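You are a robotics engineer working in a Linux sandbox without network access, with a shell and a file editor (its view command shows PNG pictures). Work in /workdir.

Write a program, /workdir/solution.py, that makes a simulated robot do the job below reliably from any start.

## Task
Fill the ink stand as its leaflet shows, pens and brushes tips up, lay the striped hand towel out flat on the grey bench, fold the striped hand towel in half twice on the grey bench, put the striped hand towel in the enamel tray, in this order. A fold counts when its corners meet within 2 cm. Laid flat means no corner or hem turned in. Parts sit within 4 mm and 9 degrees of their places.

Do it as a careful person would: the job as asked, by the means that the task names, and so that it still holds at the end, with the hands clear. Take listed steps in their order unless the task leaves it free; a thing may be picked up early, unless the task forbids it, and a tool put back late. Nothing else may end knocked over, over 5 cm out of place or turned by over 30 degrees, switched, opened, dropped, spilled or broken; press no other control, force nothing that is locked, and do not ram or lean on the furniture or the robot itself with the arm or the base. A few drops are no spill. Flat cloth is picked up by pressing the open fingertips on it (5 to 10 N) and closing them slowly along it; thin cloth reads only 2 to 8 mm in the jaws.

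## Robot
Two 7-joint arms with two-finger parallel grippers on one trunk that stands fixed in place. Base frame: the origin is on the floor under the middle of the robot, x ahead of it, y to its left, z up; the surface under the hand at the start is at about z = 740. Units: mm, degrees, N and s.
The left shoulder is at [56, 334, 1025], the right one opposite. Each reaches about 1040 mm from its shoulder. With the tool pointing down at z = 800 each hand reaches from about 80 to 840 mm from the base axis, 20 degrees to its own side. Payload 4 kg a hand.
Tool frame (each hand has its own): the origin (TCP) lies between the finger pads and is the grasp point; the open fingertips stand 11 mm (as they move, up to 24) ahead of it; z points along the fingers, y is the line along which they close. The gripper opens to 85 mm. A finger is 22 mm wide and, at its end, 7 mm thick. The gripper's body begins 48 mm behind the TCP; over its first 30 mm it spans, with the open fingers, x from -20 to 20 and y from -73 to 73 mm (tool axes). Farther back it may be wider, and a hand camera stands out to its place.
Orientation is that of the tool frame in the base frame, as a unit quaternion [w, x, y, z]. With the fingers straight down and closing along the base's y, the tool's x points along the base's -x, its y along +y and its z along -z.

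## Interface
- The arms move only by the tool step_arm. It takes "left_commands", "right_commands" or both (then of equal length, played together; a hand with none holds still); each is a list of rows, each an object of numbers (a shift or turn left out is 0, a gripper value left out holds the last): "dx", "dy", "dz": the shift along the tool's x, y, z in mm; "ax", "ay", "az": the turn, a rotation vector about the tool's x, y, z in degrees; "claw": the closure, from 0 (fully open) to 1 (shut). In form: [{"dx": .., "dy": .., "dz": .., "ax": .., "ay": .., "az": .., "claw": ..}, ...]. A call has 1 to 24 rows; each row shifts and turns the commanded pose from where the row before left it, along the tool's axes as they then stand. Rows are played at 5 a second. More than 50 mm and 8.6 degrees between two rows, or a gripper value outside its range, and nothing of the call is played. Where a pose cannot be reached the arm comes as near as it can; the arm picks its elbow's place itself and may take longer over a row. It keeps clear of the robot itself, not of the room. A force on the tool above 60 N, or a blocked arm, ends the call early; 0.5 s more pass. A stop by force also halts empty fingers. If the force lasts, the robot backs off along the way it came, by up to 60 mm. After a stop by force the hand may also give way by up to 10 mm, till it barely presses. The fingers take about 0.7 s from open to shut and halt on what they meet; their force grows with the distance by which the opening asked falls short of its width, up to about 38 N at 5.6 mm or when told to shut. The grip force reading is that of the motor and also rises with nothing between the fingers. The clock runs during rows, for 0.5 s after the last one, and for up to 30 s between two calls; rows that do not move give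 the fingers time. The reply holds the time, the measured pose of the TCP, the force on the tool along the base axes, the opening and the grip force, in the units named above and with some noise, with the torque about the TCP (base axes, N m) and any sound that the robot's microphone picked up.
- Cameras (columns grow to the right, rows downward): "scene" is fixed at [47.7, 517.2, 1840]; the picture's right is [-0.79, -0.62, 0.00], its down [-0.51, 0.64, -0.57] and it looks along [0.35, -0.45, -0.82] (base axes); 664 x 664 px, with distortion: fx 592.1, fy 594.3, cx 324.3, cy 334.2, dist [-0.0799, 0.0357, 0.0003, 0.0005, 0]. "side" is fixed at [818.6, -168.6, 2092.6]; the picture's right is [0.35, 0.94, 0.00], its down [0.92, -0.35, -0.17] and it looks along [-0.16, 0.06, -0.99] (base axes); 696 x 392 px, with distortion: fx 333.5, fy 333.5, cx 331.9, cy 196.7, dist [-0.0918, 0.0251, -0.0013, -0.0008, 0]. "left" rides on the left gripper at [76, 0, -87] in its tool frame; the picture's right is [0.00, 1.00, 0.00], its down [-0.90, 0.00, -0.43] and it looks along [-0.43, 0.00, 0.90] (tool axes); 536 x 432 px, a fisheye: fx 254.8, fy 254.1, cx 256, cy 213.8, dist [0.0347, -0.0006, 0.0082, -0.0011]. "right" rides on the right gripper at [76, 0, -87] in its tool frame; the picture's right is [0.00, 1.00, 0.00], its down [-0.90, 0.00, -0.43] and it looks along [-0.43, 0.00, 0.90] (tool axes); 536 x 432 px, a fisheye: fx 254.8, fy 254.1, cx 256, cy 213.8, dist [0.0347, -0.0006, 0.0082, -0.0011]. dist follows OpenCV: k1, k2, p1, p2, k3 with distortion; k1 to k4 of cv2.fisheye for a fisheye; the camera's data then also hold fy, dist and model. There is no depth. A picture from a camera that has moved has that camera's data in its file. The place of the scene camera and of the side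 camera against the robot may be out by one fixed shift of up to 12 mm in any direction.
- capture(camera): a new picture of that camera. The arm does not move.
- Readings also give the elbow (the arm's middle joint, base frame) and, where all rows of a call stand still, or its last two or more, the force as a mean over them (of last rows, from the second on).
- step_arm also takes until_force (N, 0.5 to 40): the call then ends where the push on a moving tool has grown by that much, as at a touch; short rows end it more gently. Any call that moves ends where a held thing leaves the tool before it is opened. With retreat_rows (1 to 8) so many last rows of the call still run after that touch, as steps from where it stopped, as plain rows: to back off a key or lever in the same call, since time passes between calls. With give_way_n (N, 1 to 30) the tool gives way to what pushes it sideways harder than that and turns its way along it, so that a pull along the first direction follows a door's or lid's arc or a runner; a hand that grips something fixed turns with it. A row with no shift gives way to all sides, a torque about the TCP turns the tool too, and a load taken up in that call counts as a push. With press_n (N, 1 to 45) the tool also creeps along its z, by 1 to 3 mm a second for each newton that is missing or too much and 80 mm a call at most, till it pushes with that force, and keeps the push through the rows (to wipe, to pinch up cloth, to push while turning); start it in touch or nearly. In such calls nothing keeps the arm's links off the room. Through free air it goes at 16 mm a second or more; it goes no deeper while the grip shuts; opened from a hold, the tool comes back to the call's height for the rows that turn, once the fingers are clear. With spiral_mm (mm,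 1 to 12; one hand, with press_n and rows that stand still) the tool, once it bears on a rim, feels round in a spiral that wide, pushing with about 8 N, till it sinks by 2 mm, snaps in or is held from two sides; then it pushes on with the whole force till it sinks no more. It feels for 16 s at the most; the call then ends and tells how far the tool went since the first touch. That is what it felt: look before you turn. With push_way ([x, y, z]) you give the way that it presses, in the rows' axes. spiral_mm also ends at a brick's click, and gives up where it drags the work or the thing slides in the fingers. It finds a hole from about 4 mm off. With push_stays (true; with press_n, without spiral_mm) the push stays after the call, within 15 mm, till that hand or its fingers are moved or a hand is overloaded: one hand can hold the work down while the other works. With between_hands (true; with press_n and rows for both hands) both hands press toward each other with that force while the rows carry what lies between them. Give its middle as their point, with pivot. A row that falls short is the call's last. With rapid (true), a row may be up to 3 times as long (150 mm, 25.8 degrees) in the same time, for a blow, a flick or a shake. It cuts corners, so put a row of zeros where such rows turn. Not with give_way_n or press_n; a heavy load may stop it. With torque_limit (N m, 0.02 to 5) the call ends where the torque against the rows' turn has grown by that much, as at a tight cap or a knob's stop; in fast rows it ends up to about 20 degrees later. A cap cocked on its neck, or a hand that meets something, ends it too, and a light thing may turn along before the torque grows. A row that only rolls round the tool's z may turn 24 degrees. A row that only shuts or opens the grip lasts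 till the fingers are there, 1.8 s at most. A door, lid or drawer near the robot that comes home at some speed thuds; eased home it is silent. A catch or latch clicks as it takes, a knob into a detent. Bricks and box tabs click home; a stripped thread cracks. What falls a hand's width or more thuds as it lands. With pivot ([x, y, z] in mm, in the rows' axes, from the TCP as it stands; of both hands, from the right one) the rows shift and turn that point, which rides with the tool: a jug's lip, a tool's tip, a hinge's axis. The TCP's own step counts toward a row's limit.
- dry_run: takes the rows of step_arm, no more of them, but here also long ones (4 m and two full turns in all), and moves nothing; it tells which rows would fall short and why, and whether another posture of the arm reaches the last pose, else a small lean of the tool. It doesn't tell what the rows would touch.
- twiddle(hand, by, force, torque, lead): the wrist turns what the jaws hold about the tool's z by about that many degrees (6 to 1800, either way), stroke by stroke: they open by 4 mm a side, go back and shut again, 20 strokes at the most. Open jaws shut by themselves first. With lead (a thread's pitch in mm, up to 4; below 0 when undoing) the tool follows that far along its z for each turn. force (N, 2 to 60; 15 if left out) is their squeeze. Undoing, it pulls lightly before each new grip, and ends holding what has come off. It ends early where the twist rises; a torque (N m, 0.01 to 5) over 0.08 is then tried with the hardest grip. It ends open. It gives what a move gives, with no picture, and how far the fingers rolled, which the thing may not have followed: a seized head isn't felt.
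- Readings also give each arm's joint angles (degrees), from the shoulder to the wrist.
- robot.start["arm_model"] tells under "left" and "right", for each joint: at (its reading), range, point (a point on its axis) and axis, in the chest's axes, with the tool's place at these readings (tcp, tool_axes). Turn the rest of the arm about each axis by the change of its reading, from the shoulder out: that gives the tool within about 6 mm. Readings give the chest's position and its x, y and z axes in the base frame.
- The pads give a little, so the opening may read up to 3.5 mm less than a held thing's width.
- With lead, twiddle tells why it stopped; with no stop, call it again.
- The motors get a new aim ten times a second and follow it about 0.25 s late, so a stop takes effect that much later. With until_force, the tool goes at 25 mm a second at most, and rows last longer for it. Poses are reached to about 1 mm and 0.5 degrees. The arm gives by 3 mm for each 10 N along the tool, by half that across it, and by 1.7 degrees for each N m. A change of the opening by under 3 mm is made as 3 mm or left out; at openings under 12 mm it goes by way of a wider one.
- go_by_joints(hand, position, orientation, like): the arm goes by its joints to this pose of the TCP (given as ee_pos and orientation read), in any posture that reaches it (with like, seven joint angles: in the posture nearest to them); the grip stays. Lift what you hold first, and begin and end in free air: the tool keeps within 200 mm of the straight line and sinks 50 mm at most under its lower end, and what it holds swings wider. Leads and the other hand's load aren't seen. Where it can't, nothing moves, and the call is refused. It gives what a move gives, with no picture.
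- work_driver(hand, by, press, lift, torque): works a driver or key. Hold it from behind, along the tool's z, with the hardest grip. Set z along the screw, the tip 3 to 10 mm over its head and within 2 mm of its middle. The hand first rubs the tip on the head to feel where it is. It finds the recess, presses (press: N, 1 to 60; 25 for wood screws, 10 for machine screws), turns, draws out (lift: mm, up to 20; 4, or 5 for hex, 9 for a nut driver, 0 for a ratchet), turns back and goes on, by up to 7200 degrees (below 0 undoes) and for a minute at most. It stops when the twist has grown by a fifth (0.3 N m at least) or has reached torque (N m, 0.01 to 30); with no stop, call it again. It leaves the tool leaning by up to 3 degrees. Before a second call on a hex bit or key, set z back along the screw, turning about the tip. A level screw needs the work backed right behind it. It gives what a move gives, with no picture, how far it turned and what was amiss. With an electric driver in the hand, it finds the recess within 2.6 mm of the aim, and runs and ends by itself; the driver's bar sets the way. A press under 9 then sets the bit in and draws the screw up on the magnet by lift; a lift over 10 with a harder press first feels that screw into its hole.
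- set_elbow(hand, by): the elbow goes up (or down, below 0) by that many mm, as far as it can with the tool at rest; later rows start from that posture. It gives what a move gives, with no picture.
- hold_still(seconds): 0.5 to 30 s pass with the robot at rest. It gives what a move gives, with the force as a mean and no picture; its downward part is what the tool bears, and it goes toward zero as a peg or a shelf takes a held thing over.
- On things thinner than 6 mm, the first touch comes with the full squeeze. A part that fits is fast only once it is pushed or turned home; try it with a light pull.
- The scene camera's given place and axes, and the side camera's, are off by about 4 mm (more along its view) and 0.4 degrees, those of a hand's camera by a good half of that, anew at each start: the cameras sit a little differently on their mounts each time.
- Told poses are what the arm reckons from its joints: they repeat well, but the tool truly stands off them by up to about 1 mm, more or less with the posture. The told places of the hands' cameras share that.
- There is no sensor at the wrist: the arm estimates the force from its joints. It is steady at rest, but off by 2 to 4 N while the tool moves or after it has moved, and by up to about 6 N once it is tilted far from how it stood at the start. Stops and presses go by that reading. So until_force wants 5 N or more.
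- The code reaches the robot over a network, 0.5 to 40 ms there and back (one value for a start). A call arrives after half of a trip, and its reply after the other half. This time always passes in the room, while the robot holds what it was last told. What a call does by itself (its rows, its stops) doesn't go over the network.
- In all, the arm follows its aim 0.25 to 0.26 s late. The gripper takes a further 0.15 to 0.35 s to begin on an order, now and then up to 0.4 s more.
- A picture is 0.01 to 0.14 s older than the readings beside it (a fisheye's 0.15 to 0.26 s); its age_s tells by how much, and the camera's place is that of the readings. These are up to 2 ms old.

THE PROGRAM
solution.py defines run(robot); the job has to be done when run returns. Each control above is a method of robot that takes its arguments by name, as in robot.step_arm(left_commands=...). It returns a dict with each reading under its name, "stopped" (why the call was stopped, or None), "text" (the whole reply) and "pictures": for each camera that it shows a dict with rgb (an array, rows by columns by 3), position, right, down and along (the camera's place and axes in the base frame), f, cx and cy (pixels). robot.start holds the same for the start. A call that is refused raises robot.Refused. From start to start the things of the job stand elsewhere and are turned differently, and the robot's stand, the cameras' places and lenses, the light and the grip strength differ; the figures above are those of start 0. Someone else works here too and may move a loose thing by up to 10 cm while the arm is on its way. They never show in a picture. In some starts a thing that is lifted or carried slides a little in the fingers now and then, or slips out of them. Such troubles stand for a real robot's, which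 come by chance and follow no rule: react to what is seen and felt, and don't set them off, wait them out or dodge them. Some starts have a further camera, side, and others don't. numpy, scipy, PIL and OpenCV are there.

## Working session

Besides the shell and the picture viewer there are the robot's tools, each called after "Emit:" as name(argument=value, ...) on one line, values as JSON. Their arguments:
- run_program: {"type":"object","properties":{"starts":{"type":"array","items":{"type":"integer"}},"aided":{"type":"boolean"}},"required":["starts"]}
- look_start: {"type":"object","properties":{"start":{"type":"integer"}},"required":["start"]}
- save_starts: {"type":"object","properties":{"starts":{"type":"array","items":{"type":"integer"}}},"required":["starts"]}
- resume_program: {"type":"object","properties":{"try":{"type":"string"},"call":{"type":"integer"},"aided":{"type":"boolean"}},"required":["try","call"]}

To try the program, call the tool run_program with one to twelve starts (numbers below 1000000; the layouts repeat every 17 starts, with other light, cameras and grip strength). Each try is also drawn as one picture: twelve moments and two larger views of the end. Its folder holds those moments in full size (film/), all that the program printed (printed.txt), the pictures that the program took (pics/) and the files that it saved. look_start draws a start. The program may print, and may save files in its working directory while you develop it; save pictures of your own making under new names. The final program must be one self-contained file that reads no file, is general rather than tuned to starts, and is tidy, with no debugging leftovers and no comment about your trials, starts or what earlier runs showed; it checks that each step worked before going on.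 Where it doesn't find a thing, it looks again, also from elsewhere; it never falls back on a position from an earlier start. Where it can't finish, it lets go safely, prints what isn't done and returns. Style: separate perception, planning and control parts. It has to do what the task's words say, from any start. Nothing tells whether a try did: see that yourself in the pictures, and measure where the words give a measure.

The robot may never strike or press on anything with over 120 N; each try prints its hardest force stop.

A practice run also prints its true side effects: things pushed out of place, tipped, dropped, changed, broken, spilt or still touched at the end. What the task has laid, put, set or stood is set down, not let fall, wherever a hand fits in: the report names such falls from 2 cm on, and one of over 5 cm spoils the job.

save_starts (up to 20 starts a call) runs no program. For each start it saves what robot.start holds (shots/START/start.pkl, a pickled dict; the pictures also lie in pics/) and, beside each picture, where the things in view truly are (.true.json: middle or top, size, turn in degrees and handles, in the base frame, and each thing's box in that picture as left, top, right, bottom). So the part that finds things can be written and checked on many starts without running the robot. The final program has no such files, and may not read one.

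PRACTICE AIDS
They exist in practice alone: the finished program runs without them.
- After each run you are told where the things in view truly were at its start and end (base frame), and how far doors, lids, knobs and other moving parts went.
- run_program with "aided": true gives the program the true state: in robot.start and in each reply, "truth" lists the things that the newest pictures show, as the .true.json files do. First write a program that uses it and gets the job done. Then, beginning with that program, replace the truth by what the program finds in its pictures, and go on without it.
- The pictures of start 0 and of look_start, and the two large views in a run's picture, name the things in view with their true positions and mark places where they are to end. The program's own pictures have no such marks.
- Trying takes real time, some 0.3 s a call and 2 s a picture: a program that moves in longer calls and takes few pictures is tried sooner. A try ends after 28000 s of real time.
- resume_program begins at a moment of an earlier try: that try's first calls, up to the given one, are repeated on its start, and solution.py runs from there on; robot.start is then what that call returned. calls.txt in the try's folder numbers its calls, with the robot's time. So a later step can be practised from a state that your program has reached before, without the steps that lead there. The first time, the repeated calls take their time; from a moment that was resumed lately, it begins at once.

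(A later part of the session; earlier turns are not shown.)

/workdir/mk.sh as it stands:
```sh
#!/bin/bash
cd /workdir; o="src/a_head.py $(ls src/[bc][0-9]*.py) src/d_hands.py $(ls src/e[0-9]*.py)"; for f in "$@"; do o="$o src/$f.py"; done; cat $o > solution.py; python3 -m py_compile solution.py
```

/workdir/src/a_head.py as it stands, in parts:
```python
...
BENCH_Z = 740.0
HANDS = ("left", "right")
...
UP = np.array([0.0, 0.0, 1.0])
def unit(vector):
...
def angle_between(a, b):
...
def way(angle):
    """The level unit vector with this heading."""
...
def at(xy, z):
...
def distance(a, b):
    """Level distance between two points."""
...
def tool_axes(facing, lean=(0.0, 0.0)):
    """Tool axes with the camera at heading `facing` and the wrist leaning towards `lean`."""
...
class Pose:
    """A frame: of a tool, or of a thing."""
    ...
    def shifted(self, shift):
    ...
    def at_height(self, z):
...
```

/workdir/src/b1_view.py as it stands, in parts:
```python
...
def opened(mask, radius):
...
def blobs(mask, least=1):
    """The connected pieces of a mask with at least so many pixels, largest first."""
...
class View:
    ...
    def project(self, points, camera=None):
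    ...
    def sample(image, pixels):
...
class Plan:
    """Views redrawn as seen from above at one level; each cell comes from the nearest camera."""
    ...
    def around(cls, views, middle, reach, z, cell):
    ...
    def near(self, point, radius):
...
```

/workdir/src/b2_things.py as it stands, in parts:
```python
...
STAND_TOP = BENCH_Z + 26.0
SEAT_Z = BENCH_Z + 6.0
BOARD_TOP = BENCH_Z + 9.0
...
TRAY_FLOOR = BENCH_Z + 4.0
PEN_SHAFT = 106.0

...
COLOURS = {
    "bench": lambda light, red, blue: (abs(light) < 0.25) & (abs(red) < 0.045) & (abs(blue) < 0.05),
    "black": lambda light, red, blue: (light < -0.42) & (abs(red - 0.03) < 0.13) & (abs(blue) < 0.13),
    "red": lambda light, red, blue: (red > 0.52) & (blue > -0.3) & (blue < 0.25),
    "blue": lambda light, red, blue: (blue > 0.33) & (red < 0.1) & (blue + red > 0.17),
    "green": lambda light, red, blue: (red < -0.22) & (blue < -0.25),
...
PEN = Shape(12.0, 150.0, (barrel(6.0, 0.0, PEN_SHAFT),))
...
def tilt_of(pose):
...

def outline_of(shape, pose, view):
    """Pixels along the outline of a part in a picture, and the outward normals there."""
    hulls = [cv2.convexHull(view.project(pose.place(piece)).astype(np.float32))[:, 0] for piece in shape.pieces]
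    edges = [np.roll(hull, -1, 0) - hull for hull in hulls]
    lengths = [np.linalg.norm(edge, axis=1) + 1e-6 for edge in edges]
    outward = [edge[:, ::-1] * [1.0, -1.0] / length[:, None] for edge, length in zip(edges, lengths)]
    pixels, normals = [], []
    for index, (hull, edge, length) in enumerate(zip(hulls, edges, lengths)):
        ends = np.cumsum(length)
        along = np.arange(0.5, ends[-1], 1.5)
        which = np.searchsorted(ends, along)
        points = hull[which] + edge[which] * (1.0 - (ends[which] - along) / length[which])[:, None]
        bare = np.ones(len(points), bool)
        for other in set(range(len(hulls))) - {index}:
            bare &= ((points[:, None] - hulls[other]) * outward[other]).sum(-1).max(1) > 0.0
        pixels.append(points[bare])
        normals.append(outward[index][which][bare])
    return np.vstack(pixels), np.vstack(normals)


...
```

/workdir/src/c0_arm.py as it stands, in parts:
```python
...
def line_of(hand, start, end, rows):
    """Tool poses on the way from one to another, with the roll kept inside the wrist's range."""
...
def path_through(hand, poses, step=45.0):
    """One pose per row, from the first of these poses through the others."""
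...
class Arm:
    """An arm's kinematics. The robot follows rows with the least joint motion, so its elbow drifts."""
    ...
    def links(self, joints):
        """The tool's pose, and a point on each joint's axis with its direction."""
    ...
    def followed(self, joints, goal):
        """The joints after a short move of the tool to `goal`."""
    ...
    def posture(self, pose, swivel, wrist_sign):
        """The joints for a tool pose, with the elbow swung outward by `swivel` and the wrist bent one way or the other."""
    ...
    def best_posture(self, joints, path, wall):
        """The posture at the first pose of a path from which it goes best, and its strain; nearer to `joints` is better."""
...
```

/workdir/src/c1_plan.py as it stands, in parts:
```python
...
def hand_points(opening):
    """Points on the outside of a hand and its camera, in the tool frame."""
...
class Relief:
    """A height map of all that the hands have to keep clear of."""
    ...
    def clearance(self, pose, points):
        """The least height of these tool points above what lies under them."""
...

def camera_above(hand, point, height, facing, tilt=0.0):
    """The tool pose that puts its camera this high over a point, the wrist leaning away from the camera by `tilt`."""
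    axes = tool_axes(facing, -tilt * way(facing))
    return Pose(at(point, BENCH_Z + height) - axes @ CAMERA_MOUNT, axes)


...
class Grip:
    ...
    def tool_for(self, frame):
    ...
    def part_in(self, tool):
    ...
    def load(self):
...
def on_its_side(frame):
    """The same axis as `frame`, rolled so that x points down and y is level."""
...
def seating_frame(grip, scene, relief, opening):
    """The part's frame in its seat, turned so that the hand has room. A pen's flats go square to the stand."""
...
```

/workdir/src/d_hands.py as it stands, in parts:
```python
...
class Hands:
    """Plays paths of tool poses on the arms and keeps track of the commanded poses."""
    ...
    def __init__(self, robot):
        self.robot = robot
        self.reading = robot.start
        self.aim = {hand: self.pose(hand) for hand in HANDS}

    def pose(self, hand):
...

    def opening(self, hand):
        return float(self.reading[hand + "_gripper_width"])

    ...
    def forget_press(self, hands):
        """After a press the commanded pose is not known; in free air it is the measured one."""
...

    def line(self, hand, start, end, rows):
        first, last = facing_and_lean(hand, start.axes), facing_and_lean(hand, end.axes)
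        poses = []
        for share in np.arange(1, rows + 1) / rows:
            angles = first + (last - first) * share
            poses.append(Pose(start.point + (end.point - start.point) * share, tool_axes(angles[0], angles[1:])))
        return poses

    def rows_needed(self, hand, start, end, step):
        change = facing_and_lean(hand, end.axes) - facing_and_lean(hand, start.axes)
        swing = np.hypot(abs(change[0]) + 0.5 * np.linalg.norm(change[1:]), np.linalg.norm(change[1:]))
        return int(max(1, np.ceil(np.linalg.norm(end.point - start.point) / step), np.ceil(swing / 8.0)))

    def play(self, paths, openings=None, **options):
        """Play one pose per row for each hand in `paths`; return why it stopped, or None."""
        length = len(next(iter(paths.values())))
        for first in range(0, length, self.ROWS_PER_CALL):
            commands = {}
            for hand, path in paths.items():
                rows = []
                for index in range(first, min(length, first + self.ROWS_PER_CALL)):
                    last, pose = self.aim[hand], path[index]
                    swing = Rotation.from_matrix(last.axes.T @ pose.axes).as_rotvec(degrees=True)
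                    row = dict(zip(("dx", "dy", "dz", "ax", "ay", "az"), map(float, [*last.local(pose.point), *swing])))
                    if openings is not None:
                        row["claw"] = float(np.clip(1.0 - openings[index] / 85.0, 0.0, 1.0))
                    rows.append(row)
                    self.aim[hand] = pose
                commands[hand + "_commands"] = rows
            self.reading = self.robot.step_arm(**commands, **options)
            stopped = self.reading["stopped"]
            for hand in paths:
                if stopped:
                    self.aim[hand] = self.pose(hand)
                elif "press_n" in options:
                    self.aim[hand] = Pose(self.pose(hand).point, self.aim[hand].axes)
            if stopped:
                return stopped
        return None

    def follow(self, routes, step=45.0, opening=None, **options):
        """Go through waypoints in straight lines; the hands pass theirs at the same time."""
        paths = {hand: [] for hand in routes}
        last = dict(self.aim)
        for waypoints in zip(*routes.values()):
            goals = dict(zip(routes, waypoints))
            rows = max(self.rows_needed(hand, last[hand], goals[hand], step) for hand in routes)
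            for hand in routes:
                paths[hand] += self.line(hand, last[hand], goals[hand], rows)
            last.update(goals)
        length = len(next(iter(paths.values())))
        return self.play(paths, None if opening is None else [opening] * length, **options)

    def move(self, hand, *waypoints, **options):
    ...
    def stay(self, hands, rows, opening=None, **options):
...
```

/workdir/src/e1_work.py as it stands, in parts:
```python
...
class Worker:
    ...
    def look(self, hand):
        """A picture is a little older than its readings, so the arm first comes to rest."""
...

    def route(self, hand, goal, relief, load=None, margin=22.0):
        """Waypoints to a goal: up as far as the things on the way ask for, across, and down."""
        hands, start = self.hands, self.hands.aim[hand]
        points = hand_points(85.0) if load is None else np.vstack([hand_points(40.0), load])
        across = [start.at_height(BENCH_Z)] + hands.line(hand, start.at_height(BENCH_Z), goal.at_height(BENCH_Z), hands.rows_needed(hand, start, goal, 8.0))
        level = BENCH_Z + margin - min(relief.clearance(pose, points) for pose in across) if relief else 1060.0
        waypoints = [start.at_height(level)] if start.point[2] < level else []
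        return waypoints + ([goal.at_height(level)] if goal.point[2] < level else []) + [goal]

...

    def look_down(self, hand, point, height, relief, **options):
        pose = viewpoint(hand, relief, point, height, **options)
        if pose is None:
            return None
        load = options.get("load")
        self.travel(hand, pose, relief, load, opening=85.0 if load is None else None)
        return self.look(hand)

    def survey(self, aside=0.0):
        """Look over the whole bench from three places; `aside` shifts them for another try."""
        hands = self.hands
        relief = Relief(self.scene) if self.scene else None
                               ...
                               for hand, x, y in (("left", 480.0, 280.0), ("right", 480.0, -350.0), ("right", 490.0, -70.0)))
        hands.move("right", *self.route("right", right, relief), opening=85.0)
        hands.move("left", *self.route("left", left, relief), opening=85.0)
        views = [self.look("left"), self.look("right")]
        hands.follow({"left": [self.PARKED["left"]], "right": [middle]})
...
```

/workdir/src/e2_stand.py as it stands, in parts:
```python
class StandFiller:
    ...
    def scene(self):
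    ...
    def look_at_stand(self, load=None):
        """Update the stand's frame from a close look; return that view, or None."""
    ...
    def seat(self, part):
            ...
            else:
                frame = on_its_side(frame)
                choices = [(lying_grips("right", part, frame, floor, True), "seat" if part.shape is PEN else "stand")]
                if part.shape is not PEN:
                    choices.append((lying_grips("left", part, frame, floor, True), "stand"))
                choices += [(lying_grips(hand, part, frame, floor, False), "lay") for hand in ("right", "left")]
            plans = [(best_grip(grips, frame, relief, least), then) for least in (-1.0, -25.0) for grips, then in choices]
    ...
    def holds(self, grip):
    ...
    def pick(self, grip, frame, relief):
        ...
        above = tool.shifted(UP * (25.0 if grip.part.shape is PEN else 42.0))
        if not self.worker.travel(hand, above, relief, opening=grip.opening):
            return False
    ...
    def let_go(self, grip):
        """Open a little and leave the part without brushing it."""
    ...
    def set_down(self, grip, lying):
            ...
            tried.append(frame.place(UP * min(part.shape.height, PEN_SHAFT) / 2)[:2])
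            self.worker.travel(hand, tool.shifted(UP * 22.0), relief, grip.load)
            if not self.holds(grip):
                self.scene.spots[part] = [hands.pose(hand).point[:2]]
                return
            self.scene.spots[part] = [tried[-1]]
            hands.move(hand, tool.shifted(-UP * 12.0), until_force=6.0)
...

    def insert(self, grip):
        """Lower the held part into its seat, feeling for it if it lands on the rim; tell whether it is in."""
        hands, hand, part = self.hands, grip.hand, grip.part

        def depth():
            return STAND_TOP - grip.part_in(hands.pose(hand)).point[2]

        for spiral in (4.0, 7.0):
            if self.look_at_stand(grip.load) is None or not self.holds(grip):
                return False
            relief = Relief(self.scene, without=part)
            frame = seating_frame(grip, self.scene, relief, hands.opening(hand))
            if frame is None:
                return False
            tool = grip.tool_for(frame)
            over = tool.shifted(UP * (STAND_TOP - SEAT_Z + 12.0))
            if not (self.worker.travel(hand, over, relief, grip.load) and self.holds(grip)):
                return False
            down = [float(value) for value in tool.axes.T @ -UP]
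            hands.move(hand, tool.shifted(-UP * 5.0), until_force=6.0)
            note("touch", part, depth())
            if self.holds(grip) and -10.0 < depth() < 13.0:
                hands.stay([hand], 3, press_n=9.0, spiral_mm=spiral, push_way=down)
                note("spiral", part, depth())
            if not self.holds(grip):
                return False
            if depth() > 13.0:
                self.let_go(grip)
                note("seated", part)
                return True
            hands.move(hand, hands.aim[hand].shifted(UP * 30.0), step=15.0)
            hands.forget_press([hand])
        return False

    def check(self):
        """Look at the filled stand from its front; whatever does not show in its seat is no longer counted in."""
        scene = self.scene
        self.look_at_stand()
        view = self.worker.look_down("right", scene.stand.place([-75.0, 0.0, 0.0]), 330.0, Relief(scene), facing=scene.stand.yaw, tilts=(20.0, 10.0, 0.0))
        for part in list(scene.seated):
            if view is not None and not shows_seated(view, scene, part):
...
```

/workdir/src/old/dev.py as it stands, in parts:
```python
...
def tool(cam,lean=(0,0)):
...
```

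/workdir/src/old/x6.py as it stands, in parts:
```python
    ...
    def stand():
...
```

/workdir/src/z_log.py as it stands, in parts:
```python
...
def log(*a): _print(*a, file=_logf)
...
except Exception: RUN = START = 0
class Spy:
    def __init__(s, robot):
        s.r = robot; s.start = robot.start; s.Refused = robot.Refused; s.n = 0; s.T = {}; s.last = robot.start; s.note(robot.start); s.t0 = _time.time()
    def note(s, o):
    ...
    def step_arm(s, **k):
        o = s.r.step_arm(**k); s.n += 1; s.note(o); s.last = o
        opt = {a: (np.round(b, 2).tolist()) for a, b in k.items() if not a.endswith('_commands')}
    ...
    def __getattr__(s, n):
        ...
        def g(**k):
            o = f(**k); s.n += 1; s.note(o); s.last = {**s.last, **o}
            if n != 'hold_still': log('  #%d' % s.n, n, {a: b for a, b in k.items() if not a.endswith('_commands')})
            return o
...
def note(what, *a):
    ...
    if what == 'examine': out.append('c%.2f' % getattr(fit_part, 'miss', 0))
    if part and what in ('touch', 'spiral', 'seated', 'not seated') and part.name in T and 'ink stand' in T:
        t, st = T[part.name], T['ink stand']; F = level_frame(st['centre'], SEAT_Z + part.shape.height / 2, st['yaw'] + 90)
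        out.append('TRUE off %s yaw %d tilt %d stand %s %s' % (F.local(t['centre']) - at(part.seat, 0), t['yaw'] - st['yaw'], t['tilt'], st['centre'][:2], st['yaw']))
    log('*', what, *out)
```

```bash
cd /workdir && python3 - <<'E'
import re
def sub(f,a,b,n=1):
    s=open(f).read(); assert a in s,(f,a); open(f,'w').write(s.replace(a,b) if n==0 else s.replace(a,b,n))
def cut(f,a,b,new):
    s=open(f).read(); i=s.index(a); j=s.index(b,i) if b else len(s); open(f,'w').write(s[:i]+new+s[j:])
f='src/d_hands.py'
sub(f,"""        self.aim = {hand: self.pose(hand) for hand in HANDS}
""","""        self.arms = {hand: Arm(robot.start, hand) for hand in HANDS}
        self.aim = {hand: self.pose(hand) for hand in HANDS}
""")
sub(f,"""    def opening(self""","""    def joints(self, hand):
        return np.array(self.reading[hand + "_joint angles"], float)

    def opening(self""")
cut(f,"    def line(self","    def play(",'''    def go_by_joints(self, hand, pose, joints):
        x, y, z, w = Rotation.from_matrix(pose.axes).as_quat().tolist()
        try:
            reply = self.robot.go_by_joints(hand=hand, position=pose.point.tolist(), orientation=[w, x, y, z], like=joints.tolist())
        except self.robot.Refused:
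            return
        self.reading = {**self.reading, **reply}
        self.aim[hand] = self.pose(hand)

''')
sub(f,"""            stopped = self.reading["stopped"]
""","""            stopped = self.reading["stopped"] or ("out of reach" if "out of reach" in self.reading["text"] else None)
""")
sub(f,"self.rows_needed(","rows_needed("); sub(f,"self.line(","line_of(")

f='src/c1_plan.py'
sub(f,"def camera_above(",'''def crossing_level(hand, start, goal, relief, points):
    """The height at which a hand can go straight from above one pose to above another."""
    across = path_through(hand, [start.at_height(BENCH_Z), start.at_height(BENCH_Z), goal.at_height(BENCH_Z)], 8.0)
    return BENCH_Z + 22.0 - min(relief.clearance(pose, points) for pose in across)


def swing_route(hand, arm, joints, start, goals, level, relief, points):
    """A way by the joints from above `start` to above the first goal, into the posture that suits all goals best."""
    for higher in (0.0, 30.0, 65.0, 110.0, 170.0):
        leaving, arrival = (pose.at_height(max(pose.point[2], level + higher)) for pose in (start, goals[0]))
        first = joints
        for pose in path_through(hand, [start, leaving]):
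            first = arm.followed(first, pose)
        last, strain = arm.best_posture(first, [arrival] + path_through(hand, [arrival, *goals]), relief.wall)
        swing = [arm.links(first + (last - first) * share)[0] for share in np.linspace(0.0, 1.0, 30)]
        if min(relief.clearance(pose, points) for pose in swing) > 20.0:
            return leaving, arrival, last, strain
    return None


def camera_above(''')

f='src/e1_work.py'
cut(f,"    def route(self","    def look_down(",'''    def reach(self, hand, goal, relief, load=None, opening=None, then=()):
        """Go up as far as the things on the way ask for, across, and down; tell whether the hand arrived.

        Where that, or the poses to come in `then`, would strain the arm, it crosses by its joints into a better posture.
        """
        hands, arm, start = self.hands, self.hands.arms[hand], self.hands.aim[hand]
        points = hand_points(85.0) if load is None else np.vstack([hand_points(40.0), load])
        level = crossing_level(hand, start, goal, relief, points) if relief else 1060.0
        waypoints = [pose.at_height(level) for pose in (start, goal) if pose.point[2] < level] + [goal]
        strain = arm.strain(hands.joints(hand), path_through(hand, [start, *waypoints, *then]), relief.wall) if relief else 0.0
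        route = swing_route(hand, arm, hands.joints(hand), start, [goal, *then], level, relief, points) if strain > 0.0 else None
        if strain > 0: note("strain", hand, strain, route and route[3], route and route[2])
        if route is not None and route[3] < strain - 2.0:
            leaving, arrival, joints, _ = route
            if leaving.point[2] > start.point[2] + 1.0:
                hands.move(hand, leaving)
            hands.go_by_joints(hand, arrival, joints)
            if distance(hands.aim[hand].point, goal.point) < 10.0 and angle_between(hands.aim[hand].axes[:, 2], goal.axes[:, 2]) < 5.0:
                waypoints = [goal]
            else:
                waypoints = [hands.aim[hand].at_height(max(level, hands.aim[hand].point[2])), goal.at_height(max(level, goal.point[2])), goal]
        if len(waypoints) > 1 and strain > 0.0 and hands.move(hand, *waypoints[:-1], opening=opening):
            return False
        return hands.move(hand, *waypoints[-1 if strain > 0.0 else 0:], opening=opening) is None

    def make_way_for(self, hand, relief):
        other = "left" if hand == "right" else "right"
        if np.linalg.norm(self.hands.aim[other].point - self.PARKED[other].point) > 20.0:
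            self.reach(other, self.PARKED[other], relief)

    def travel(self, hand, goal, relief, load=None, opening=None, then=()):
        """Move one hand with the other out of its way."""
        self.make_way_for(hand, relief)
        return self.reach(hand, goal, relief, load, opening, then)

''')
sub(f,'''        hands.move("right", *self.route("right", right, relief), opening=85.0)
        hands.move("left", *self.route("left", left, relief), opening=85.0)
''','''        self.reach("right", right, relief, opening=85.0)
        self.reach("left", left, relief, opening=85.0)
''')

f='src/b2_things.py'
sub(f,"PEN_SHAFT = 106.0","PEN_SHAFT = 104.5")
s=open(f).read()+'''def find_foot(view, part, near):
    """Where an upright pen stands on the stand's top: seen on that level, it is a band that ends at its near side."""
    toward = at(unit((view.camera.point - near)[:2]), 0.0)
    along, beside = np.arange(-35.0, 22.0, 0.25), np.arange(-16.0, 16.1, 0.25)
    pixels = view.project(at(near, STAND_TOP) + along[:, None, None] * toward + beside[:, None] * np.cross(UP, toward))
    tones = view.sample(view.tones, pixels)
    own, ground = (COLOURS[colour](*np.moveaxis(tones, -1, 0)) for colour in (part.colour, "brown"))
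    if own.sum() < 1000 or ground.sum() < 1000:
        return None
    own, ground = (np.median(tones[mask], 0)[1:] for mask in (own, ground))
    band = blobs(opened((tones[..., 1:] - ground) @ (own - ground) > 0.5 * (own - ground) @ (own - ground), 5))[0]
    end = np.flatnonzero(band.sum(1) >= 12)[-1]
    if not 60 < end < len(along) - 4:
        return None
    middle = beside[np.nonzero(band[end - 56:end - 28])[1]].mean()
    return at(near, STAND_TOP) + (along[end] - 4.5) * toward + middle * np.cross(UP, toward)


def find_hole(view, near):
    """The middle of a pen hole in the stand's top."""
    plan = Plan.around([view], near, 19.0, STAND_TOP, 0.25)
    radius = np.hypot(*(np.indices((73, 73)) - 36.0)) * plan.cell
    hollow, rim = (radius > 3.5) & (radius < 6.0), (radius > 7.0) & (radius < 9.0)
    kernel = (rim / rim.sum() - hollow / hollow.sum()).astype(np.float32)
    score = cv2.filter2D(plan.tones[..., 0], -1, kernel) * plan.near(near, 8.0)
    find_hole.score = score.max()
    return at(plan.xy.reshape(-1, 2)[score.argmax()], STAND_TOP) if score.max() > 0.08 else None


'''
open(f,'w').write(s)

f='src/e2_stand.py'
sub(f,"self.worker.travel(hand, above, relief, opening=grip.opening)","self.worker.travel(hand, above, relief, opening=grip.opening, then=[tool])")
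sub(f,'''                frame = on_its_side(frame)
''','''                frame = on_its_side(frame)
                if part.shape is PEN and abs(tilt_of(frame) - 90.0) < 3.0:
                    frame = frame.at_height(min((BENCH_Z + 6.0, BOARD_TOP + 6.0, BOARD_TOP + 15.0, frame.point[2] + 0.0),
                                                key=lambda z: abs(z - frame.point[2]) or 4.0))
''')
sub(f,'''            self.worker.travel(hand, tool.shifted(UP * 22.0), relief, grip.load)
            if not self.holds(grip):
                self.scene.spots[part] = [hands.pose(hand).point[:2]]
                return
''','''            arrived = self.worker.travel(hand, tool.shifted(UP * 22.0), relief, grip.load, then=[tool])
            if not self.holds(grip):
                self.scene.spots[part] = [hands.pose(hand).point[:2]]
                return
            if not arrived:
                continue
''')
cut(f,"    def insert(self","    def check(",'''    def insert(self, grip):
        """Lower the held part into its seat; tell whether it is in."""
        hands, hand, part = self.hands, grip.hand, grip.part
        for _ in range(3):
            if self.look_at_stand(grip.load) is None or not self.holds(grip):
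                return False
            relief = Relief(self.scene, without=part)
            frame = seating_frame(grip, self.scene, relief, hands.opening(hand))
            if frame is None:
                return False
            seated = grip.tool_for(frame)
            beside = self.scene.stand.axes[:, 1] * (17.0 if part.shape is PEN else 0.0)
            over = seated.shifted(beside + UP * (STAND_TOP - SEAT_Z + 12.0))
            if not (self.worker.travel(hand, over, relief, grip.load, then=[seated]) and self.holds(grip)):
                return False
            sunk = self.lower_pen(grip, frame) if part.shape is PEN else self.lower_bottle(grip, seated)
            if not self.holds(grip):
                return False
            if sunk:
                self.let_go(grip)
                note("seated", part)
                return True
            hands.move(hand, hands.aim[hand].shifted(UP * 30.0), step=15.0)
            hands.forget_press([hand])
        return False

    def press_down(self, hand, force, **options):
        self.hands.stay([hand], 3, press_n=force, push_way=(self.hands.aim[hand].axes.T @ -UP).tolist(), **options)

    def lower_bottle(self, grip, seated):
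        """One that lands on the rim is eased in by a spiral."""
        hands, hand = self.hands, grip.hand
        hands.move(hand, seated.shifted(-UP * 5.0), until_force=6.0)
        note("touch", grip.part, hands.pose(hand).point[2] - seated.point[2])
        if self.holds(grip) and 7.0 < hands.pose(hand).point[2] - seated.point[2] < 30.0:
            self.press_down(hand, 9.0, spiral_mm=5.0)
            note("spiral", grip.part, hands.pose(hand).point[2] - seated.point[2])
        return hands.pose(hand).point[2] - seated.point[2] < 7.0

    def lower_pen(self, grip, frame):
        """Stand the pen beside its hole, so that one picture shows both on one level, then shift it by what that shows."""
        hands, hand, part = self.hands, grip.hand, grip.part
        if hands.move(hand, hands.aim[hand].shifted(-UP * 20.0), until_force=6.0) is None:
            return False
        note("touch", part, STAND_TOP - grip.part_in(hands.pose(hand)).point[2])
        view = self.worker.look(hand)
        foot, hole = find_foot(view, part, grip.part_in(view.tool).point), find_hole(view, frame.point)
        note("sight", part, foot is not None and foot - grip.part_in(view.tool).point, hole is not None and hole - frame.point, float(find_hole.score))
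        if foot is None or hole is None:
            return False
        on_rim = Pose(view.tool.point + hole - foot, hands.aim[hand].axes)
        hands.move(hand, hands.aim[hand].shifted(UP * 7.0), on_rim.shifted(UP * 7.0), on_rim.shifted(UP * 4.0), step=9.0)
        note("touch", part, "over")
        hands.move(hand, on_rim.shifted(-UP * 25.0), until_force=6.0)
        note("touch", part, on_rim.point[2] - hands.pose(hand).point[2])
        if self.holds(grip) and 1.5 < on_rim.point[2] - hands.pose(hand).point[2] < 16.0:
            self.press_down(hand, 11.0)
            note("spiral", part, on_rim.point[2] - hands.pose(hand).point[2])
        return on_rim.point[2] - hands.pose(hand).point[2] > 13.0

''')
f='src/z_log.py'
sub(f,"('touch', 'spiral', 'seated', 'not seated')","('touch', 'spiral', 'seated', 'not seated', 'sight')")
sub(f,"        o = s.r.step_arm(**k); s.n += 1;","        if s.last['t'] - s.start['t'] > LIMIT: raise TimeoutError('limit')\n        o = s.r.step_arm(**k); s.n += 1;")
sub(f,"class Spy:","LIMIT = 700\nclass Spy:")
sub(f,"        s.r = robot; s.start = robot.start;","        if 'arm_model' not in robot.start: robot.start.update({k: v for k, v in _pickle.load(open('/workdir/shots/%d/start.pkl' % (START % 17), 'rb')).items() if k in ('arm_model',)})\n        s.r = robot; s.start = robot.start;")
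sub(f,"if n != 'hold_still': log('  #%d' % s.n, n, {a: b for a, b in k.items() if not a.endswith('_commands')})","if n != 'hold_still': log('  #%d t%.0f' % (s.n, o.get('t', 0)), n, k.get('hand'), np.array(k.get('like', [])), np.array(o.get('%s_joint angles' % k.get('hand'), [])), o.get('stopped'))")
E
./mk.sh z_log y2
```

```text
(no output)
```

Emit:
run_program(starts=[0,11,1], aided=true)

```text
start 0: the program ran to its end; ended at 700 s after 495 calls; force stops 0; side effects: is orange is still touched; picture: runs/018_start0/film.png
truly, at the start (base frame, mm): ink stand middle [611.0, -91.0, 753.0], turned -88.0 degrees; black ink bottle middle [573.0, 121.0, 767.0], turned 173.0 degrees; red ink bottle middle [510.0, 210.0, 776.0], turned 140.0 degrees; blue ink bottle middle [513.0, 38.0, 767.0], turned 111.0 degrees; rinsing pot middle [354.0, 93.0, 766.0], turned 96.0 degrees; green dip pen middle [400.0, 264.0, 764.0], turned 0.0 degrees; orange dip pen middle [314.0, 264.0, 764.0], turned 0.0 degrees; purple ink brush middle [443.0, 264.0, 764.0], turned 0.0 degrees; yellow ink brush middle [357.0, 264.0, 764.0], turned 0.0 degrees; striped hand towel middle [462.0, -129.0, 759.0], its own corners [[419.0, -226.0, 741.0], [402.0, -89.0, 741.0], [450.0, -117.0, 813.0], [540.0, -206.0, 741.0]], 27% lying open; grey bench top [636.0, -66.0, 740.0], turned -90.0 degrees; towel tray top [411.0, -347.0, 744.0], turned -81.0 degrees; pen board middle [446.0, 264.0, 749.0], turned -90.0 degrees; enamel tray middle [411.0, -347.0, 752.0], turned -81.0 degrees
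truly, at the end (base frame, mm): ink stand middle [597.0, -56.0, 753.0], turned -88.0 degrees; black ink bottle middle [505.0, -100.0, 770.0], turned 85.0 degrees; red ink bottle middle [577.0, -27.0, 773.0], turned 93.0 degrees; blue ink bottle middle [580.0, -81.0, 773.0], turned 92.0 degrees; rinsing pot middle [582.0, -137.0, 772.0], turned 38.0 degrees; green dip pen middle [404.0, 61.0, 746.0], turned -9.0 degrees; orange dip pen middle [411.0, 56.0, 757.0], turned 87.0 degrees; purple ink brush middle [443.0, 264.0, 764.0], turned 0.0 degrees; yellow ink brush middle [357.0, 264.0, 764.0], turned 0.0 degrees; striped hand towel middle [461.0, -129.0, 756.0], its own corners [[417.0, -227.0, 741.0], [401.0, -89.0, 741.0], [491.0, -109.0, 802.0], [541.0, -209.0, 741.0]], 27% lying open; grey bench top [636.0, -66.0, 740.0], turned -90.0 degrees; towel tray top [411.0, -347.0, 744.0], turned -81.0 degrees; pen board middle [446.0, 264.0, 749.0], turned -90.0 degrees; enamel tray middle [411.0, -347.0, 752.0], turned -81.0 degrees

start 11: the program ran to its end; ended at 702 s after 410 calls; force stops 0; side effects: none; picture: runs/018_start11/film.png
truly, at the start (base frame, mm): ink stand middle [573.0, -140.0, 753.0], turned -103.0 degrees; black ink bottle middle [708.0, 122.0, 767.0], turned 176.0 degrees; red ink bottle middle [535.0, 140.0, 776.0], turned -122.0 degrees; blue ink bottle middle [587.0, 68.0, 767.0], turned 63.0 degrees; rinsing pot middle [325.0, 352.0, 766.0], turned -106.0 degrees; green dip pen middle [350.0, 214.0, 764.0], turned 0.0 degrees; orange dip pen middle [264.0, 214.0, 764.0], turned 0.0 degrees; purple ink brush middle [393.0, 214.0, 764.0], turned 0.0 degrees; yellow ink brush middle [307.0, 214.0, 764.0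], turned 0.0 degrees; striped hand towel middle [353.0, -84.0, 760.0], its own corners [[292.0, -169.0, 742.0], [297.0, -38.0, 741.0], [370.0, -78.0, 821.0], [424.0, -144.0, 741.0]], 26% lying open; grey bench top [586.0, -116.0, 740.0], turned -90.0 degrees; towel tray top [357.0, -412.0, 744.0], turned -80.0 degrees; pen board middle [396.0, 214.0, 749.0], turned -90.0 degrees; enamel tray middle [357.0, -412.0, 752.0], turned -80.0 degrees; ink stand leaflet middle [799.0, -137.0, 873.0], turned -101.0 degrees
truly, at the end (base frame, mm): ink stand middle [572.0, -140.0, 753.0], turned -103.0 degrees; black ink bottle middle [573.0, -54.0, 773.0], turned 77.0 degrees; red ink bottle middle [561.0, -106.0, 773.0], turned 167.0 degrees; blue ink bottle middle [549.0, -159.0, 773.0], turned -13.0 degrees; rinsing pot middle [537.0, -214.0, 772.0], turned 166.0 degrees; green dip pen middle [621.0, -65.0, 821.0], turned 136.0 degrees; orange dip pen middle [609.0, -117.0, 821.0], turned 136.0 degrees; purple ink brush middle [557.0, -342.0, 746.0], turned -30.0 degrees; yellow ink brush middle [307.0, 214.0, 764.0], turned 0.0 degrees; striped hand towel middle [353.0, -84.0, 760.0], its own corners [[292.0, -169.0, 742.0], [297.0, -38.0, 741.0], [370.0, -78.0, 821.0], [424.0, -144.0, 741.0]], 26% lying open; grey bench top [586.0, -116.0, 740.0], turned -90.0 degrees; towel tray top [357.0, -412.0, 744.0], turned -80.0 degrees; pen board middle [396.0, 214.0, 749.0], turned -90.0 degrees

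start 1: the program ran to its end; ended at 416 s after 246 calls; force stops 0; side effects: none; picture: runs/018_start1/film.png
truly, at the start (base frame, mm): ink stand middle [559.0, -173.0, 753.0], turned -97.0 degrees; black ink bottle middle [459.0, 220.0, 776.0], turned 89.0 degrees; red ink bottle middle [541.0, -1.0, 767.0], turned -51.0 degrees; blue ink bottle middle [310.0, -133.0, 767.0], turned -135.0 degrees; rinsing pot middle [458.0, 20.0, 766.0], turned -59.0 degrees; green dip pen middle [356.0, 172.0, 764.0], turned -1.0 degrees; orange dip pen middle [270.0, 174.0, 764.0], turned -1.0 degrees; purple ink brush middle [399.0, 171.0, 764.0], turned -1.0 degrees; yellow ink brush middle [313.0, 173.0, 764.0], turned -1.0 degrees; striped hand towel middle [446.0, -133.0, 765.0], its own corners [[399.0, -217.0, 743.0], [418.0, -66.0, 741.0], [408.0, -119.0, 786.0], [515.0, -206.0, 773.0]], 28% lying open; grey bench top [586.0, -166.0, 740.0], turned -90.0 degrees; towel tray top [360.0, -486.0, 744.0], turned -107.0 degrees; pen board middle [402.0, 171.0, 749.0], turned -91.0 degrees; ink stand leaflet middle [797.0, -168.0, 873.0], turned -105.0 degrees; enamel tray middle [360.0, -486.0, 752.0], turned -107.0 degrees
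truly, at the end (base frame, mm): ink stand middle [561.0, -163.0, 753.0], turned -102.0 degrees; black ink bottle middle [561.0, -77.0, 773.0], turned -11.0 degrees; red ink bottle middle [550.0, -130.0, 773.0], turned -102.0 degrees; blue ink bottle middle [538.0, -183.0, 773.0], turned 168.0 degrees; rinsing pot middle [527.0, -237.0, 772.0], turned -114.0 degrees; green dip pen middle [607.0, -87.0, 821.0], turned 137.0 degrees; orange dip pen middle [596.0, -140.0, 821.0], turned -177.0 degrees; purple ink brush middle [585.0, -193.0, 821.0], turned 137.0 degrees; yellow ink brush middle [574.0, -247.0, 821.0], turned 137.0 degrees; striped hand towel middle [392.0, -239.0, 762.0], its own corners [[326.0, -287.0, 741.0], [410.0, -325.0, 745.0], [375.0, -274.0, 741.0], [434.0, -302.0, 741.0]], 19% lying open; grey bench top [586.0, -166.0, 740.0], turned -90.0 degrees; towel tray top [360.0, -486.0, 744.0], turned -107.0 degrees; pen board middle [402.0, 171.0, 749.0], turned -91.0 degrees; ink stand leaflet middle [797.0, -168.0, 873.0], turned -105.0 degrees
```

```bash
cd /workdir; sh() { grep '^\*' runs/$1/log.txt | grep -v '^\* plan\|strain' | sed 's/ stand \[.*//; s/TRUE off//' | cut -c1-120; }; echo 1; sh 018_start1 | grep -v 'examine'| tail -27; echo 11; sh 018_start11 | grep -v 'examine' | sed -n '10,45p'; echo 0;  sh 018_start0 | head -24
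```

```text
1
* seated red  [ 0.2 -0.4 -0.5] yaw -1 tilt 0
* touch blue 0.10  [-0.4 -0.2  0.5] yaw 269 tilt 0
* seated blue  [-0.4 -0.2 -0.5] yaw 269 tilt 0
* touch white 19.20  [-1.6  1.4 19. ] yaw -14 tilt 0
* spiral white 0.10  [1.1 0.8 0. ] yaw -12 tilt 0
* seated white  [1.1 0.8 0. ] yaw -12 tilt 0
* touch green -0.41  [ 3.7 17.2 20. ] yaw 239 tilt 0
* sight green [ 0.93  2.12 -0.41] [-0.75  2.   20.  ] 1.72  [ 3.5 18.2 20. ] yaw 239 tilt 0
* touch green over  [ 0.2  0.1 24. ] yaw 239 tilt 0
* touch green 20.00  [-1.   0.9  0. ] yaw 239 tilt 0
* seated green  [-1.   0.9  0. ] yaw 239 tilt 0
* touch orange -0.32  [ 0.8 17.4 20. ] yaw -75 tilt 1
* sight orange [ 0.55  2.51 -0.32] [ 0.25  1.75 20.  ] 1.67  [ 0.8 17.4 20. ] yaw -75 tilt 1
* touch orange over  [ 0.4 -0.  24. ] yaw -75 tilt 1
* touch orange 20.10  [ 0.6 -1.   0. ] yaw -75 tilt 0
* seated orange  [ 0.4 -0.   0. ] yaw -75 tilt 0
* touch purple 0.12  [ 0.1 17.1 20. ] yaw 239 tilt 0
* sight purple [0.71 2.05 0.2 ] [ 0.75  1.5  20.  ] 1.69  [ 0.1 17.1 20. ] yaw 239 tilt 0
* touch purple over  [ 0.9 -1.1 23. ] yaw 239 tilt 0
* touch purple 19.90  [ 0.7 -0.1  0. ] yaw 239 tilt 0
* seated purple  [-0.3 -0.4  0. ] yaw 239 tilt 0
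* touch yellow 0.42  [-0.2 16.8 20. ] yaw 239 tilt 0
* sight yellow [0.92 2.13 0.42] [ 1.5  1.5 20. ] 1.59  [-0.2 16.8 20. ] yaw 239 tilt 0
* touch yellow over  [ 0.4 -0.4 23. ] yaw 239 tilt 0
* touch yellow 19.80  [0.2 0.5 0. ] yaw 239 tilt 0
* seated yellow  [0.2 0.5 0. ] yaw 239 tilt 0
* DONE
11
* touch green -1.49  [ 0.2 16.4 20. ] yaw 240 tilt 0
* sight green [-2.09  1.97 -1.46] [ 0.   0.5 20. ] 1.60  [ 0.2 16.4 20. ] yaw 240 tilt 0
* touch green over  [ 1.1 -0.9 24. ] yaw 240 tilt 0
* touch green 20.10  [0.9 0.1 0. ] yaw 240 tilt 0
* seated green  [0.9 0.1 0. ] yaw 239 tilt 0
* touch orange -1.67  [-0.5 15.8 20. ] yaw 239 tilt 0
* sight orange [-1.42  0.6  -1.67] [ 0.25  1.   20.  ] 1.48  [-0.5 15.8 20. ] yaw 239 tilt 0
* touch orange over  [ 1.1 -0.2 24. ] yaw 239 tilt 0
* touch orange 20.20  [ 1.1 -0.2  0. ] yaw 239 tilt 0
* seated orange  [ 1.1 -0.2  0. ] yaw 239 tilt 0
* CRASH Traceback (most recent call last):
0
* calibrate [614.  -90.4 753. ] yaw 1.3 tilt 0 ERR [3.  0.6 0. ] -0.7 [-0.96  1.16  0.76 -0.46 -0.28  0.74] 0.63
* examine black [575.7 121.7 764.2] yaw -6.8 tilt 0 ERR [ 2.7  0.7 -2.8] 0.2 c0.66
* examine black [508.  -98.5 767.4] yaw -5.2 tilt 0 ERR [ 3.   1.5 -2.6] -0.2 c0.63
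* examine black [508.3 -98.1 768.4] yaw 86.5 tilt 0 ERR [ 3.3  1.9 -1.6] 1.5 c0.62
* examine black [508.3 -98.  768.2] yaw -3.4 tilt 0 ERR [ 3.3  2.  -1.8] 1.6 c0.62
* examine black [508.3 -98.2 768. ] yaw 86.5 tilt 0 ERR [ 3.3  1.8 -2. ] 1.5 c0.62
* examine black [508.1 -98.3 767.8] yaw 86.6 tilt 0 ERR [ 3.1  1.7 -2.2] 1.6 c0.61
* examine black [508.1 -98.  768.2] yaw -3.3 tilt 0 ERR [ 3.1  2.  -1.8] 1.7 c0.62
* examine black [508.3 -98.2 768.3] yaw -3.6 tilt 0 ERR [ 3.3  1.8 -1.7] 1.4 c0.62
* examine black [508.1 -98.1 768.3] yaw -3.6 tilt 0 ERR [ 3.1  1.9 -1.7] 1.4 c0.62
* examine red [513.  209.6 773.9] yaw 51.1 tilt 0 ERR [ 3.  -0.4 -2.1] 1.1 c0.75
* touch red 18.00  [ 0.1  0.6 17.5] yaw 180 tilt 0
* spiral red 0.70  [ 0.  -0.4  0.5] yaw 180 tilt 0
* seated red  [ 0.  -0.4 -0.5] yaw 180 tilt 0
* examine blue [515.1  39.1 764.7] yaw 19.5 tilt 0 ERR [ 2.1  1.1 -2.3] -1.5 c0.75
* touch blue -0.50  [-0.8  0.6  0.5] yaw 179 tilt 0
* seated blue  [-0.8  0.6 -0.5] yaw 179 tilt 0
* examine white [355.8  94.2 766. ] yaw 0.0 tilt 0 ERR [1.8 1.2 0. ] -6.0 c0.75
* touch white 0.60  [-1.8 -0.4  0. ] yaw 125 tilt 0
* seated white  [-1.8 -0.4  0. ] yaw 125 tilt 0
* examine green [404.  263.4 763.6] yaw 0.0 tilt 90 ERR [ 4.  -0.6 -0.4] 0.0 c0.86
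* examine green [399.8  42.9 743.2] yaw 0.0 tilt 90 ERR [ 0.8  0.9 -2.8] 0.0 c0.84
* examine green [397.4  40.8 744. ] yaw 0.0 tilt 90 ERR [ 0.4  0.8 -2. ] 0.0 c0.85
* examine green [396.8  40.6 743.6] yaw 0.0 tilt 90 ERR [ 0.8  0.6 -2.4] 0.0 c0.85
```

```bash
cd /workdir && n=$(grep -n 'plan black' runs/018_start0/log.txt | head -1 | cut -d: -f1); sed -n "$n,$((n+22))p" runs/018_start0/log.txt | cut -c1-170; echo; n=$(grep -n 'plan green' runs/018_start0/log.txt | head -1 | cut -d: -f1); sed -n "$n,$((n+24))p" runs/018_start0/log.txt | cut -c1-170; echo; n=$(grep -n 'plan purple' runs/018_start11/log.txt | head -1 | cut -d: -f1); sed -n "$n,$((n+26))p" runs/018_start11/log.txt | cut -c1-200
```

```text
* plan black right seat
  #28 t43 R 6 [574.3 121.8 830. ] w54.4 F [0.  0.2 1.1]  
  #29 t45 R 1 [574.4 121.8 787.1] w54.1 F [-0.8  1.   1.7] {'until_force': 9.0} 
  #30 t47 R 3 [574.9 122.2 788. ] w32.0 F [-0.5  0.8  1.5]  
  #31 t47 R 1 [575.3 122.2 804. ] w32.0 F [0.7 1.2 3. ]  
  #32 t51 R 13 [537.4 -91.7 868.9] w21.8 F [-0.4  1.   0.6]  
  #34 cap right look_down<look_at_stand wall 66
  #35 t54 R 4 [ 469.5 -126.   878.9] w85.3 F [0.1 0.2 0.3]  
  #37 cap right look_down<examine wall 71
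  #38 t55 R 1 [ 426.7 -139.1  879.5] w85.3 F [-0.2  0.2  1. ]  
  #40 cap right look_down<examine wall 74
  #41 t57 R 2 [ 479.7 -109.9  879.7] w85.3 F [-1.1  1.1  0.5]  
  #43 cap right examine<locate wall 77
* examine black [508.  -98.5 767.4] yaw -5.2 tilt 0 ERR [ 3.   1.5 -2.6] -0.2 c0.63
* plan black None None
  #44 t60 R 2 [ 440.4 -134.   878.7] w85.3 F [-0.5  0.1  0.4]  
  #46 cap right look_down<examine wall 81
  #47 t62 R 2 [ 492.7 -105.7  879.1] w85.3 F [ 0.7 -0.2  1.1]  
  #49 cap right examine<locate wall 85
* examine black [508.3 -98.1 768.4] yaw 86.5 tilt 0 ERR [ 3.3  1.9 -1.6] 1.5 c0.62
* plan black None None
  #50 t64 R 2 [ 440.5 -133.7  879.2] w85.3 F [-0.8  1.6  0.7]  
  #52 cap right look_down<examine wall 89

* plan green right seat
  #147 t173 L 7 [ 380.8  490.1 1080.3] w85.3 F [0.3 0.3 0.3]  
* strain right 7.64 -5.58 [ 43.05  46.84  -6.17  93.8   90.01 -27.94 -55.89]
  #148 t180 go_by_joints right [ 43.   46.8  -6.2  93.8  90.  -27.9 -55.9] [ 41.9  47.   -8.2  93.8  90.4 -26.9 -55.3] None
  #149 t181 R 2 [405.3 275.7 799.6] w28.6 F [-1.6 -0.2  0.5]  
  #150 t182 R 1 [404.6 276.1 774.1] w28.6 F [-2.1 -0.1  0.7] {'until_force': 9.0} 
  #151 t184 R 3 [405.5 275.3 774.1] w12.9 F [-1.8 -0.2  0.6]  
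  #152 t185 R 1 [404.5 275.8 787.7] w12.9 F [-1.7 -0.9  0.2]  
* strain right 12.47 -8.25 [ 10.64  41.47 -28.27  79.75  20.45  63.85 -41.07]
  #153 t186 R 3 [404.3 275.8 895.8] w12.9 F [-1.3  0.4  1.3]  
  #154 t190 R 17 [537.9 -91.6 868.8] w12.9 F [-0.6  0.6  1.4]  
  #155 t191 R 1 [538.1 -91.6 868.9] w12.9 F [-0.4  0.2  1.5]  
  #157 cap right look_down<look_at_stand wall 255
* strain right 39.37 91.08 [  12.87   67.17    0.56    4.77  138.29 -115.59   92.46]
  #158 t194 R 13 [566.  -68.1 885.4] w12.9 F [-1.2  0.5  0.9]   right hand out of reach, approached as far as the arm can: row 5 (row 5: joint 6, 7 at its end (1 is at th
* strain right 38.10 -7.03 [ 17.1   30.98  -8.4  120.14  95.46 -40.59 -39.81]
  #159 t195 R 1 [565.6 -69.5 903.5] w12.9 F [-0.4  0.9  1.1]   right hand out of reach, approached as far as the arm can: row 1 (row 1: joint 6, 7 at its end (1 is at the
  #160 t203 go_by_joints right [ 17.1  31.   -8.4 120.1  95.5 -40.6 -39.8] [ 16.4  31.   -9.3 120.4  95.1 -40.1 -39.4] None
  #161 t204 R 4 [395.5  53.1 778.3] w11.6 F [-1.2  0.   0. ]  
  #162 t206 R 1 [395.9  53.3 764.6] w11.6 F [-0.6 -0.9  1.6] {'until_force': 6.0} in row 1 (right hand): the force on the tool changed by as much as was asked; the 
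  #163 t207 R 3 [395.8  53.2 764.5] w25.2 F [-0.9 -0.9  0.9]  
  #164 t208 R 3 [395.8  53.2 809.8] w25.2 F [-1.1 -0.6  0.3]  
  #165 t210 R 4 [396.   30.5 854.7] w85.3 F [-1.1 -0.3 -0.2]  
  #167 cap right look_down<examine wall 278
  #168 t212 R 2 [396.   84.6 879.7] w85.3 F [-0.4 -0.8  1.1]  

* plan purple right seat
* strain right 6.33 -6.92 [ 40.25  52.21  -5.34 103.44  68.69 -32.96 -27.86]
  #178 t265 go_by_joints right [ 40.3  52.2  -5.3 103.4  68.7 -33.  -27.9] [ 38.2  52.5  -8.6 103.2  68.8 -30.7 -26.8] None
  #179 t267 R 1 [391.2 225.7 799.1] w27.6 F [-0.1  1.6 -0.3]  
  #180 t268 R 1 [391.4 226.7 774.3] w27.6 F [ 0.4  1.4 -0.3] {'until_force': 9.0} 
  #181 t270 R 3 [391.7 226.5 774.5] w12.7 F [0.2 1.8 0.1]  
  #182 t270 R 1 [391.7 226.2 787.4] w12.7 F [-0.1  2.9 -1.5]  
* strain right 16.67 -8.15 [  3.86  29.57 -35.33  78.47  17.02  77.25 -52.48]
  #183 t273 R 6 [ 390.9  225.7 1015.4] w12.7 F [-0.2  1.4 -0.9]  
  #184 t277 R 19 [ 497.1 -124.4  867.9] w12.7 F [-1.4  1.1 -1.1]  
  #185 t278 R 1 [ 497.2 -124.3  867.1] w12.7 F [-1.5  1.  -0.6]  
  #187 cap right look_down<look_at_stand wall 350
* strain right 28.84 None None
  #188 t281 R 13 [ 531.8 -138.9  886.4] w12.7 F [0.3 0.8 0.7]   right hand out of reach, approached as far as the arm can: row 6 (row 6: joint 6, 7 at its end (1 is at the sh
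* strain right 30.28 -7.02 [ 11.1   28.72  -8.75 102.55 118.17 -50.1  -65.7 ]
  #189 t282 R 3 [ 530.  -140.5  909.7] w12.7 F [ 0.8 -0.3 -1.4]   right hand out of reach, approached as far as the arm can: row 1 (row 1: joint 6, 7 at its end (1 is at the sh
  #190 t290 go_by_joints right [ 11.1  28.7  -8.7 102.6 118.2 -50.1 -65.7] [ 11.7  28.7  -7.8 102.5 117.8 -50.7 -65.5] None
  #191 t291 R 5 [476.8  36.9 778.6] w12.7 F [0.5 1.6 0. ]  
  #192 t293 R 1 [476.3  36.7 764.8] w12.7 F [0.9 1.1 0.6] {'until_force': 6.0} in row 1 (right hand): the force on the tool changed by as much as was asked; the 
  #193 t294 R 3 [476.3  36.8 764.8] w24.9 F [ 0.9  1.6 -0.1]  
  #194 t296 R 3 [476.1  37.1 810.2] w24.9 F [ 0.7  1.5 -1.5]  
  #195 t297 R 4 [475.4  15.2 854. ] w85.1 F [-0.1  1.2 -1.9]  
  #197 cap right look_down<examine wall 376
  #198 t299 R 2 [475.6  69.5 879.3] w85.1 F [ 0.3 -0.6 -0.9]  
  #200 cap right examine<locate wall 379
* examine purple [478.4  25.7 744.4] yaw 0.0 tilt 90 ERR [-0.6 -0.3 -1.6] -1.0 c0.79
* plan purple right seat
```

```bash
cd /workdir
python3 - <<'E'
def sub(f,a,b,n=1):
    s=open(f).read(); assert a in s,(f,a); open(f,'w').write(s.replace(a,b,n))
sub('src/z_log.py',"            o = f(**k); s.n += 1;","            try: o = f(**k)\n            except s.Refused as e: log('* REFUSED', n, str(e)[:300]); raise\n            s.n += 1;")
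E
cat > src/y3.py <<'E'
def run(robot):
    global SPY
    SPY=robot=Spy(robot); H=Hands(robot); A=H.arms['right']
    for h,goal in ((0,Pose(np.array([538,-92,896.]),tool_axes(2))),(100,Pose(np.array([538,-92,996.]),tool_axes(2))),(0,Pose(np.array([450,150,950.]),tool_axes(60)))):
        H.move('right',H.aim['right'].at_height(896+h))
        H.go_by_joints('right',goal,A.posture(goal,20,1))
E
./mk.sh z_log y3; grep -c . runs/018_start0/calls.txt; sed -n 150,155p runs/018_start0/calls.txt; grep -A4 'strain' runs/018_start1/log.txt | grep -c go_by;  grep -c strain runs/018_start1/log.txt
```

```text
476
150 182.4 s step_arm
151 184.1 s step_arm
152 184.8 s step_arm
153 186.1 s step_arm
154 190.1 s step_arm
155 190.8 s step_arm
9
9
```

Emit:
resume_program(try="018_start0", call=152, aided=true)

```text
start 0: the program ran to its end; ended at 188 s after 6 calls; force stops 0; side effects: is green is still touched; picture: runs/019_start0/film.png
truly, at the start (base frame, mm): ink stand middle [611.0, -91.0, 753.0], turned -88.0 degrees; black ink bottle middle [573.0, 121.0, 767.0], turned 173.0 degrees; red ink bottle middle [510.0, 210.0, 776.0], turned 140.0 degrees; blue ink bottle middle [513.0, 38.0, 767.0], turned 111.0 degrees; rinsing pot middle [354.0, 93.0, 766.0], turned 96.0 degrees; green dip pen middle [400.0, 264.0, 764.0], turned 0.0 degrees; orange dip pen middle [314.0, 264.0, 764.0], turned 0.0 degrees; purple ink brush middle [443.0, 264.0, 764.0], turned 0.0 degrees; yellow ink brush middle [357.0, 264.0, 764.0], turned 0.0 degrees; striped hand towel middle [462.0, -129.0, 759.0], its own corners [[419.0, -226.0, 741.0], [402.0, -89.0, 741.0], [450.0, -117.0, 813.0], [540.0, -206.0, 741.0]], 27% lying open; grey bench top [636.0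, -66.0, 740.0], turned -90.0 degrees; towel tray top [411.0, -347.0, 744.0], turned -81.0 degrees; pen board middle [446.0, 264.0, 749.0], turned -90.0 degrees; enamel tray middle [411.0, -347.0, 752.0], turned -81.0 degrees
truly, at the end (base frame, mm): ink stand middle [613.0, -90.0, 753.0], turned -88.0 degrees; black ink bottle middle [505.0, -100.0, 770.0], turned 85.0 degrees; red ink bottle middle [594.0, -61.0, 773.0], turned 92.0 degrees; blue ink bottle middle [595.0, -114.0, 773.0], turned 91.0 degrees; rinsing pot middle [596.0, -171.0, 772.0], turned 37.0 degrees; green dip pen middle [404.0, 265.0, 886.0], turned 0.0 degrees; orange dip pen middle [314.0, 264.0, 764.0], turned 0.0 degrees; purple ink brush middle [443.0, 264.0, 764.0], turned 0.0 degrees; yellow ink brush middle [357.0, 264.0, 764.0], turned 0.0 degrees; striped hand towel middle [461.0, -129.0, 756.0], its own corners [[417.0, -227.0, 741.0], [401.0, -89.0, 741.0], [491.0, -109.0, 802.0], [541.0, -209.0, 741.0]], 27% lying open; grey bench top [636.0, -66.0, 740.0], turned -90.0 degrees; towel tray top [411.0, -347.0, 744.0], turned -81.0 degrees; pen board middle [446.0, 264.0, 749.0], turned -90.0 degrees
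```

```bash
cd /workdir && cut -c1-420 runs/019_start0/log.txt
```

```text
  #1 t186 R 3 [404.4 274.7 896.3] w12.9 F [-1.1 -0.2  1. ]  
* REFUSED go_by_joints it found no way there; nothing moved
  #2 t187 R 3 [403.9 275.7 996.8] w12.9 F [-1.3 -0.5  0.6]  
* REFUSED go_by_joints it found no way there; nothing moved
  #3 t188 R 3 [404.1 275.5 896.5] w12.9 F [-2.1 -0.4  0.7]  
* REFUSED go_by_joints it found no way there; nothing moved
```

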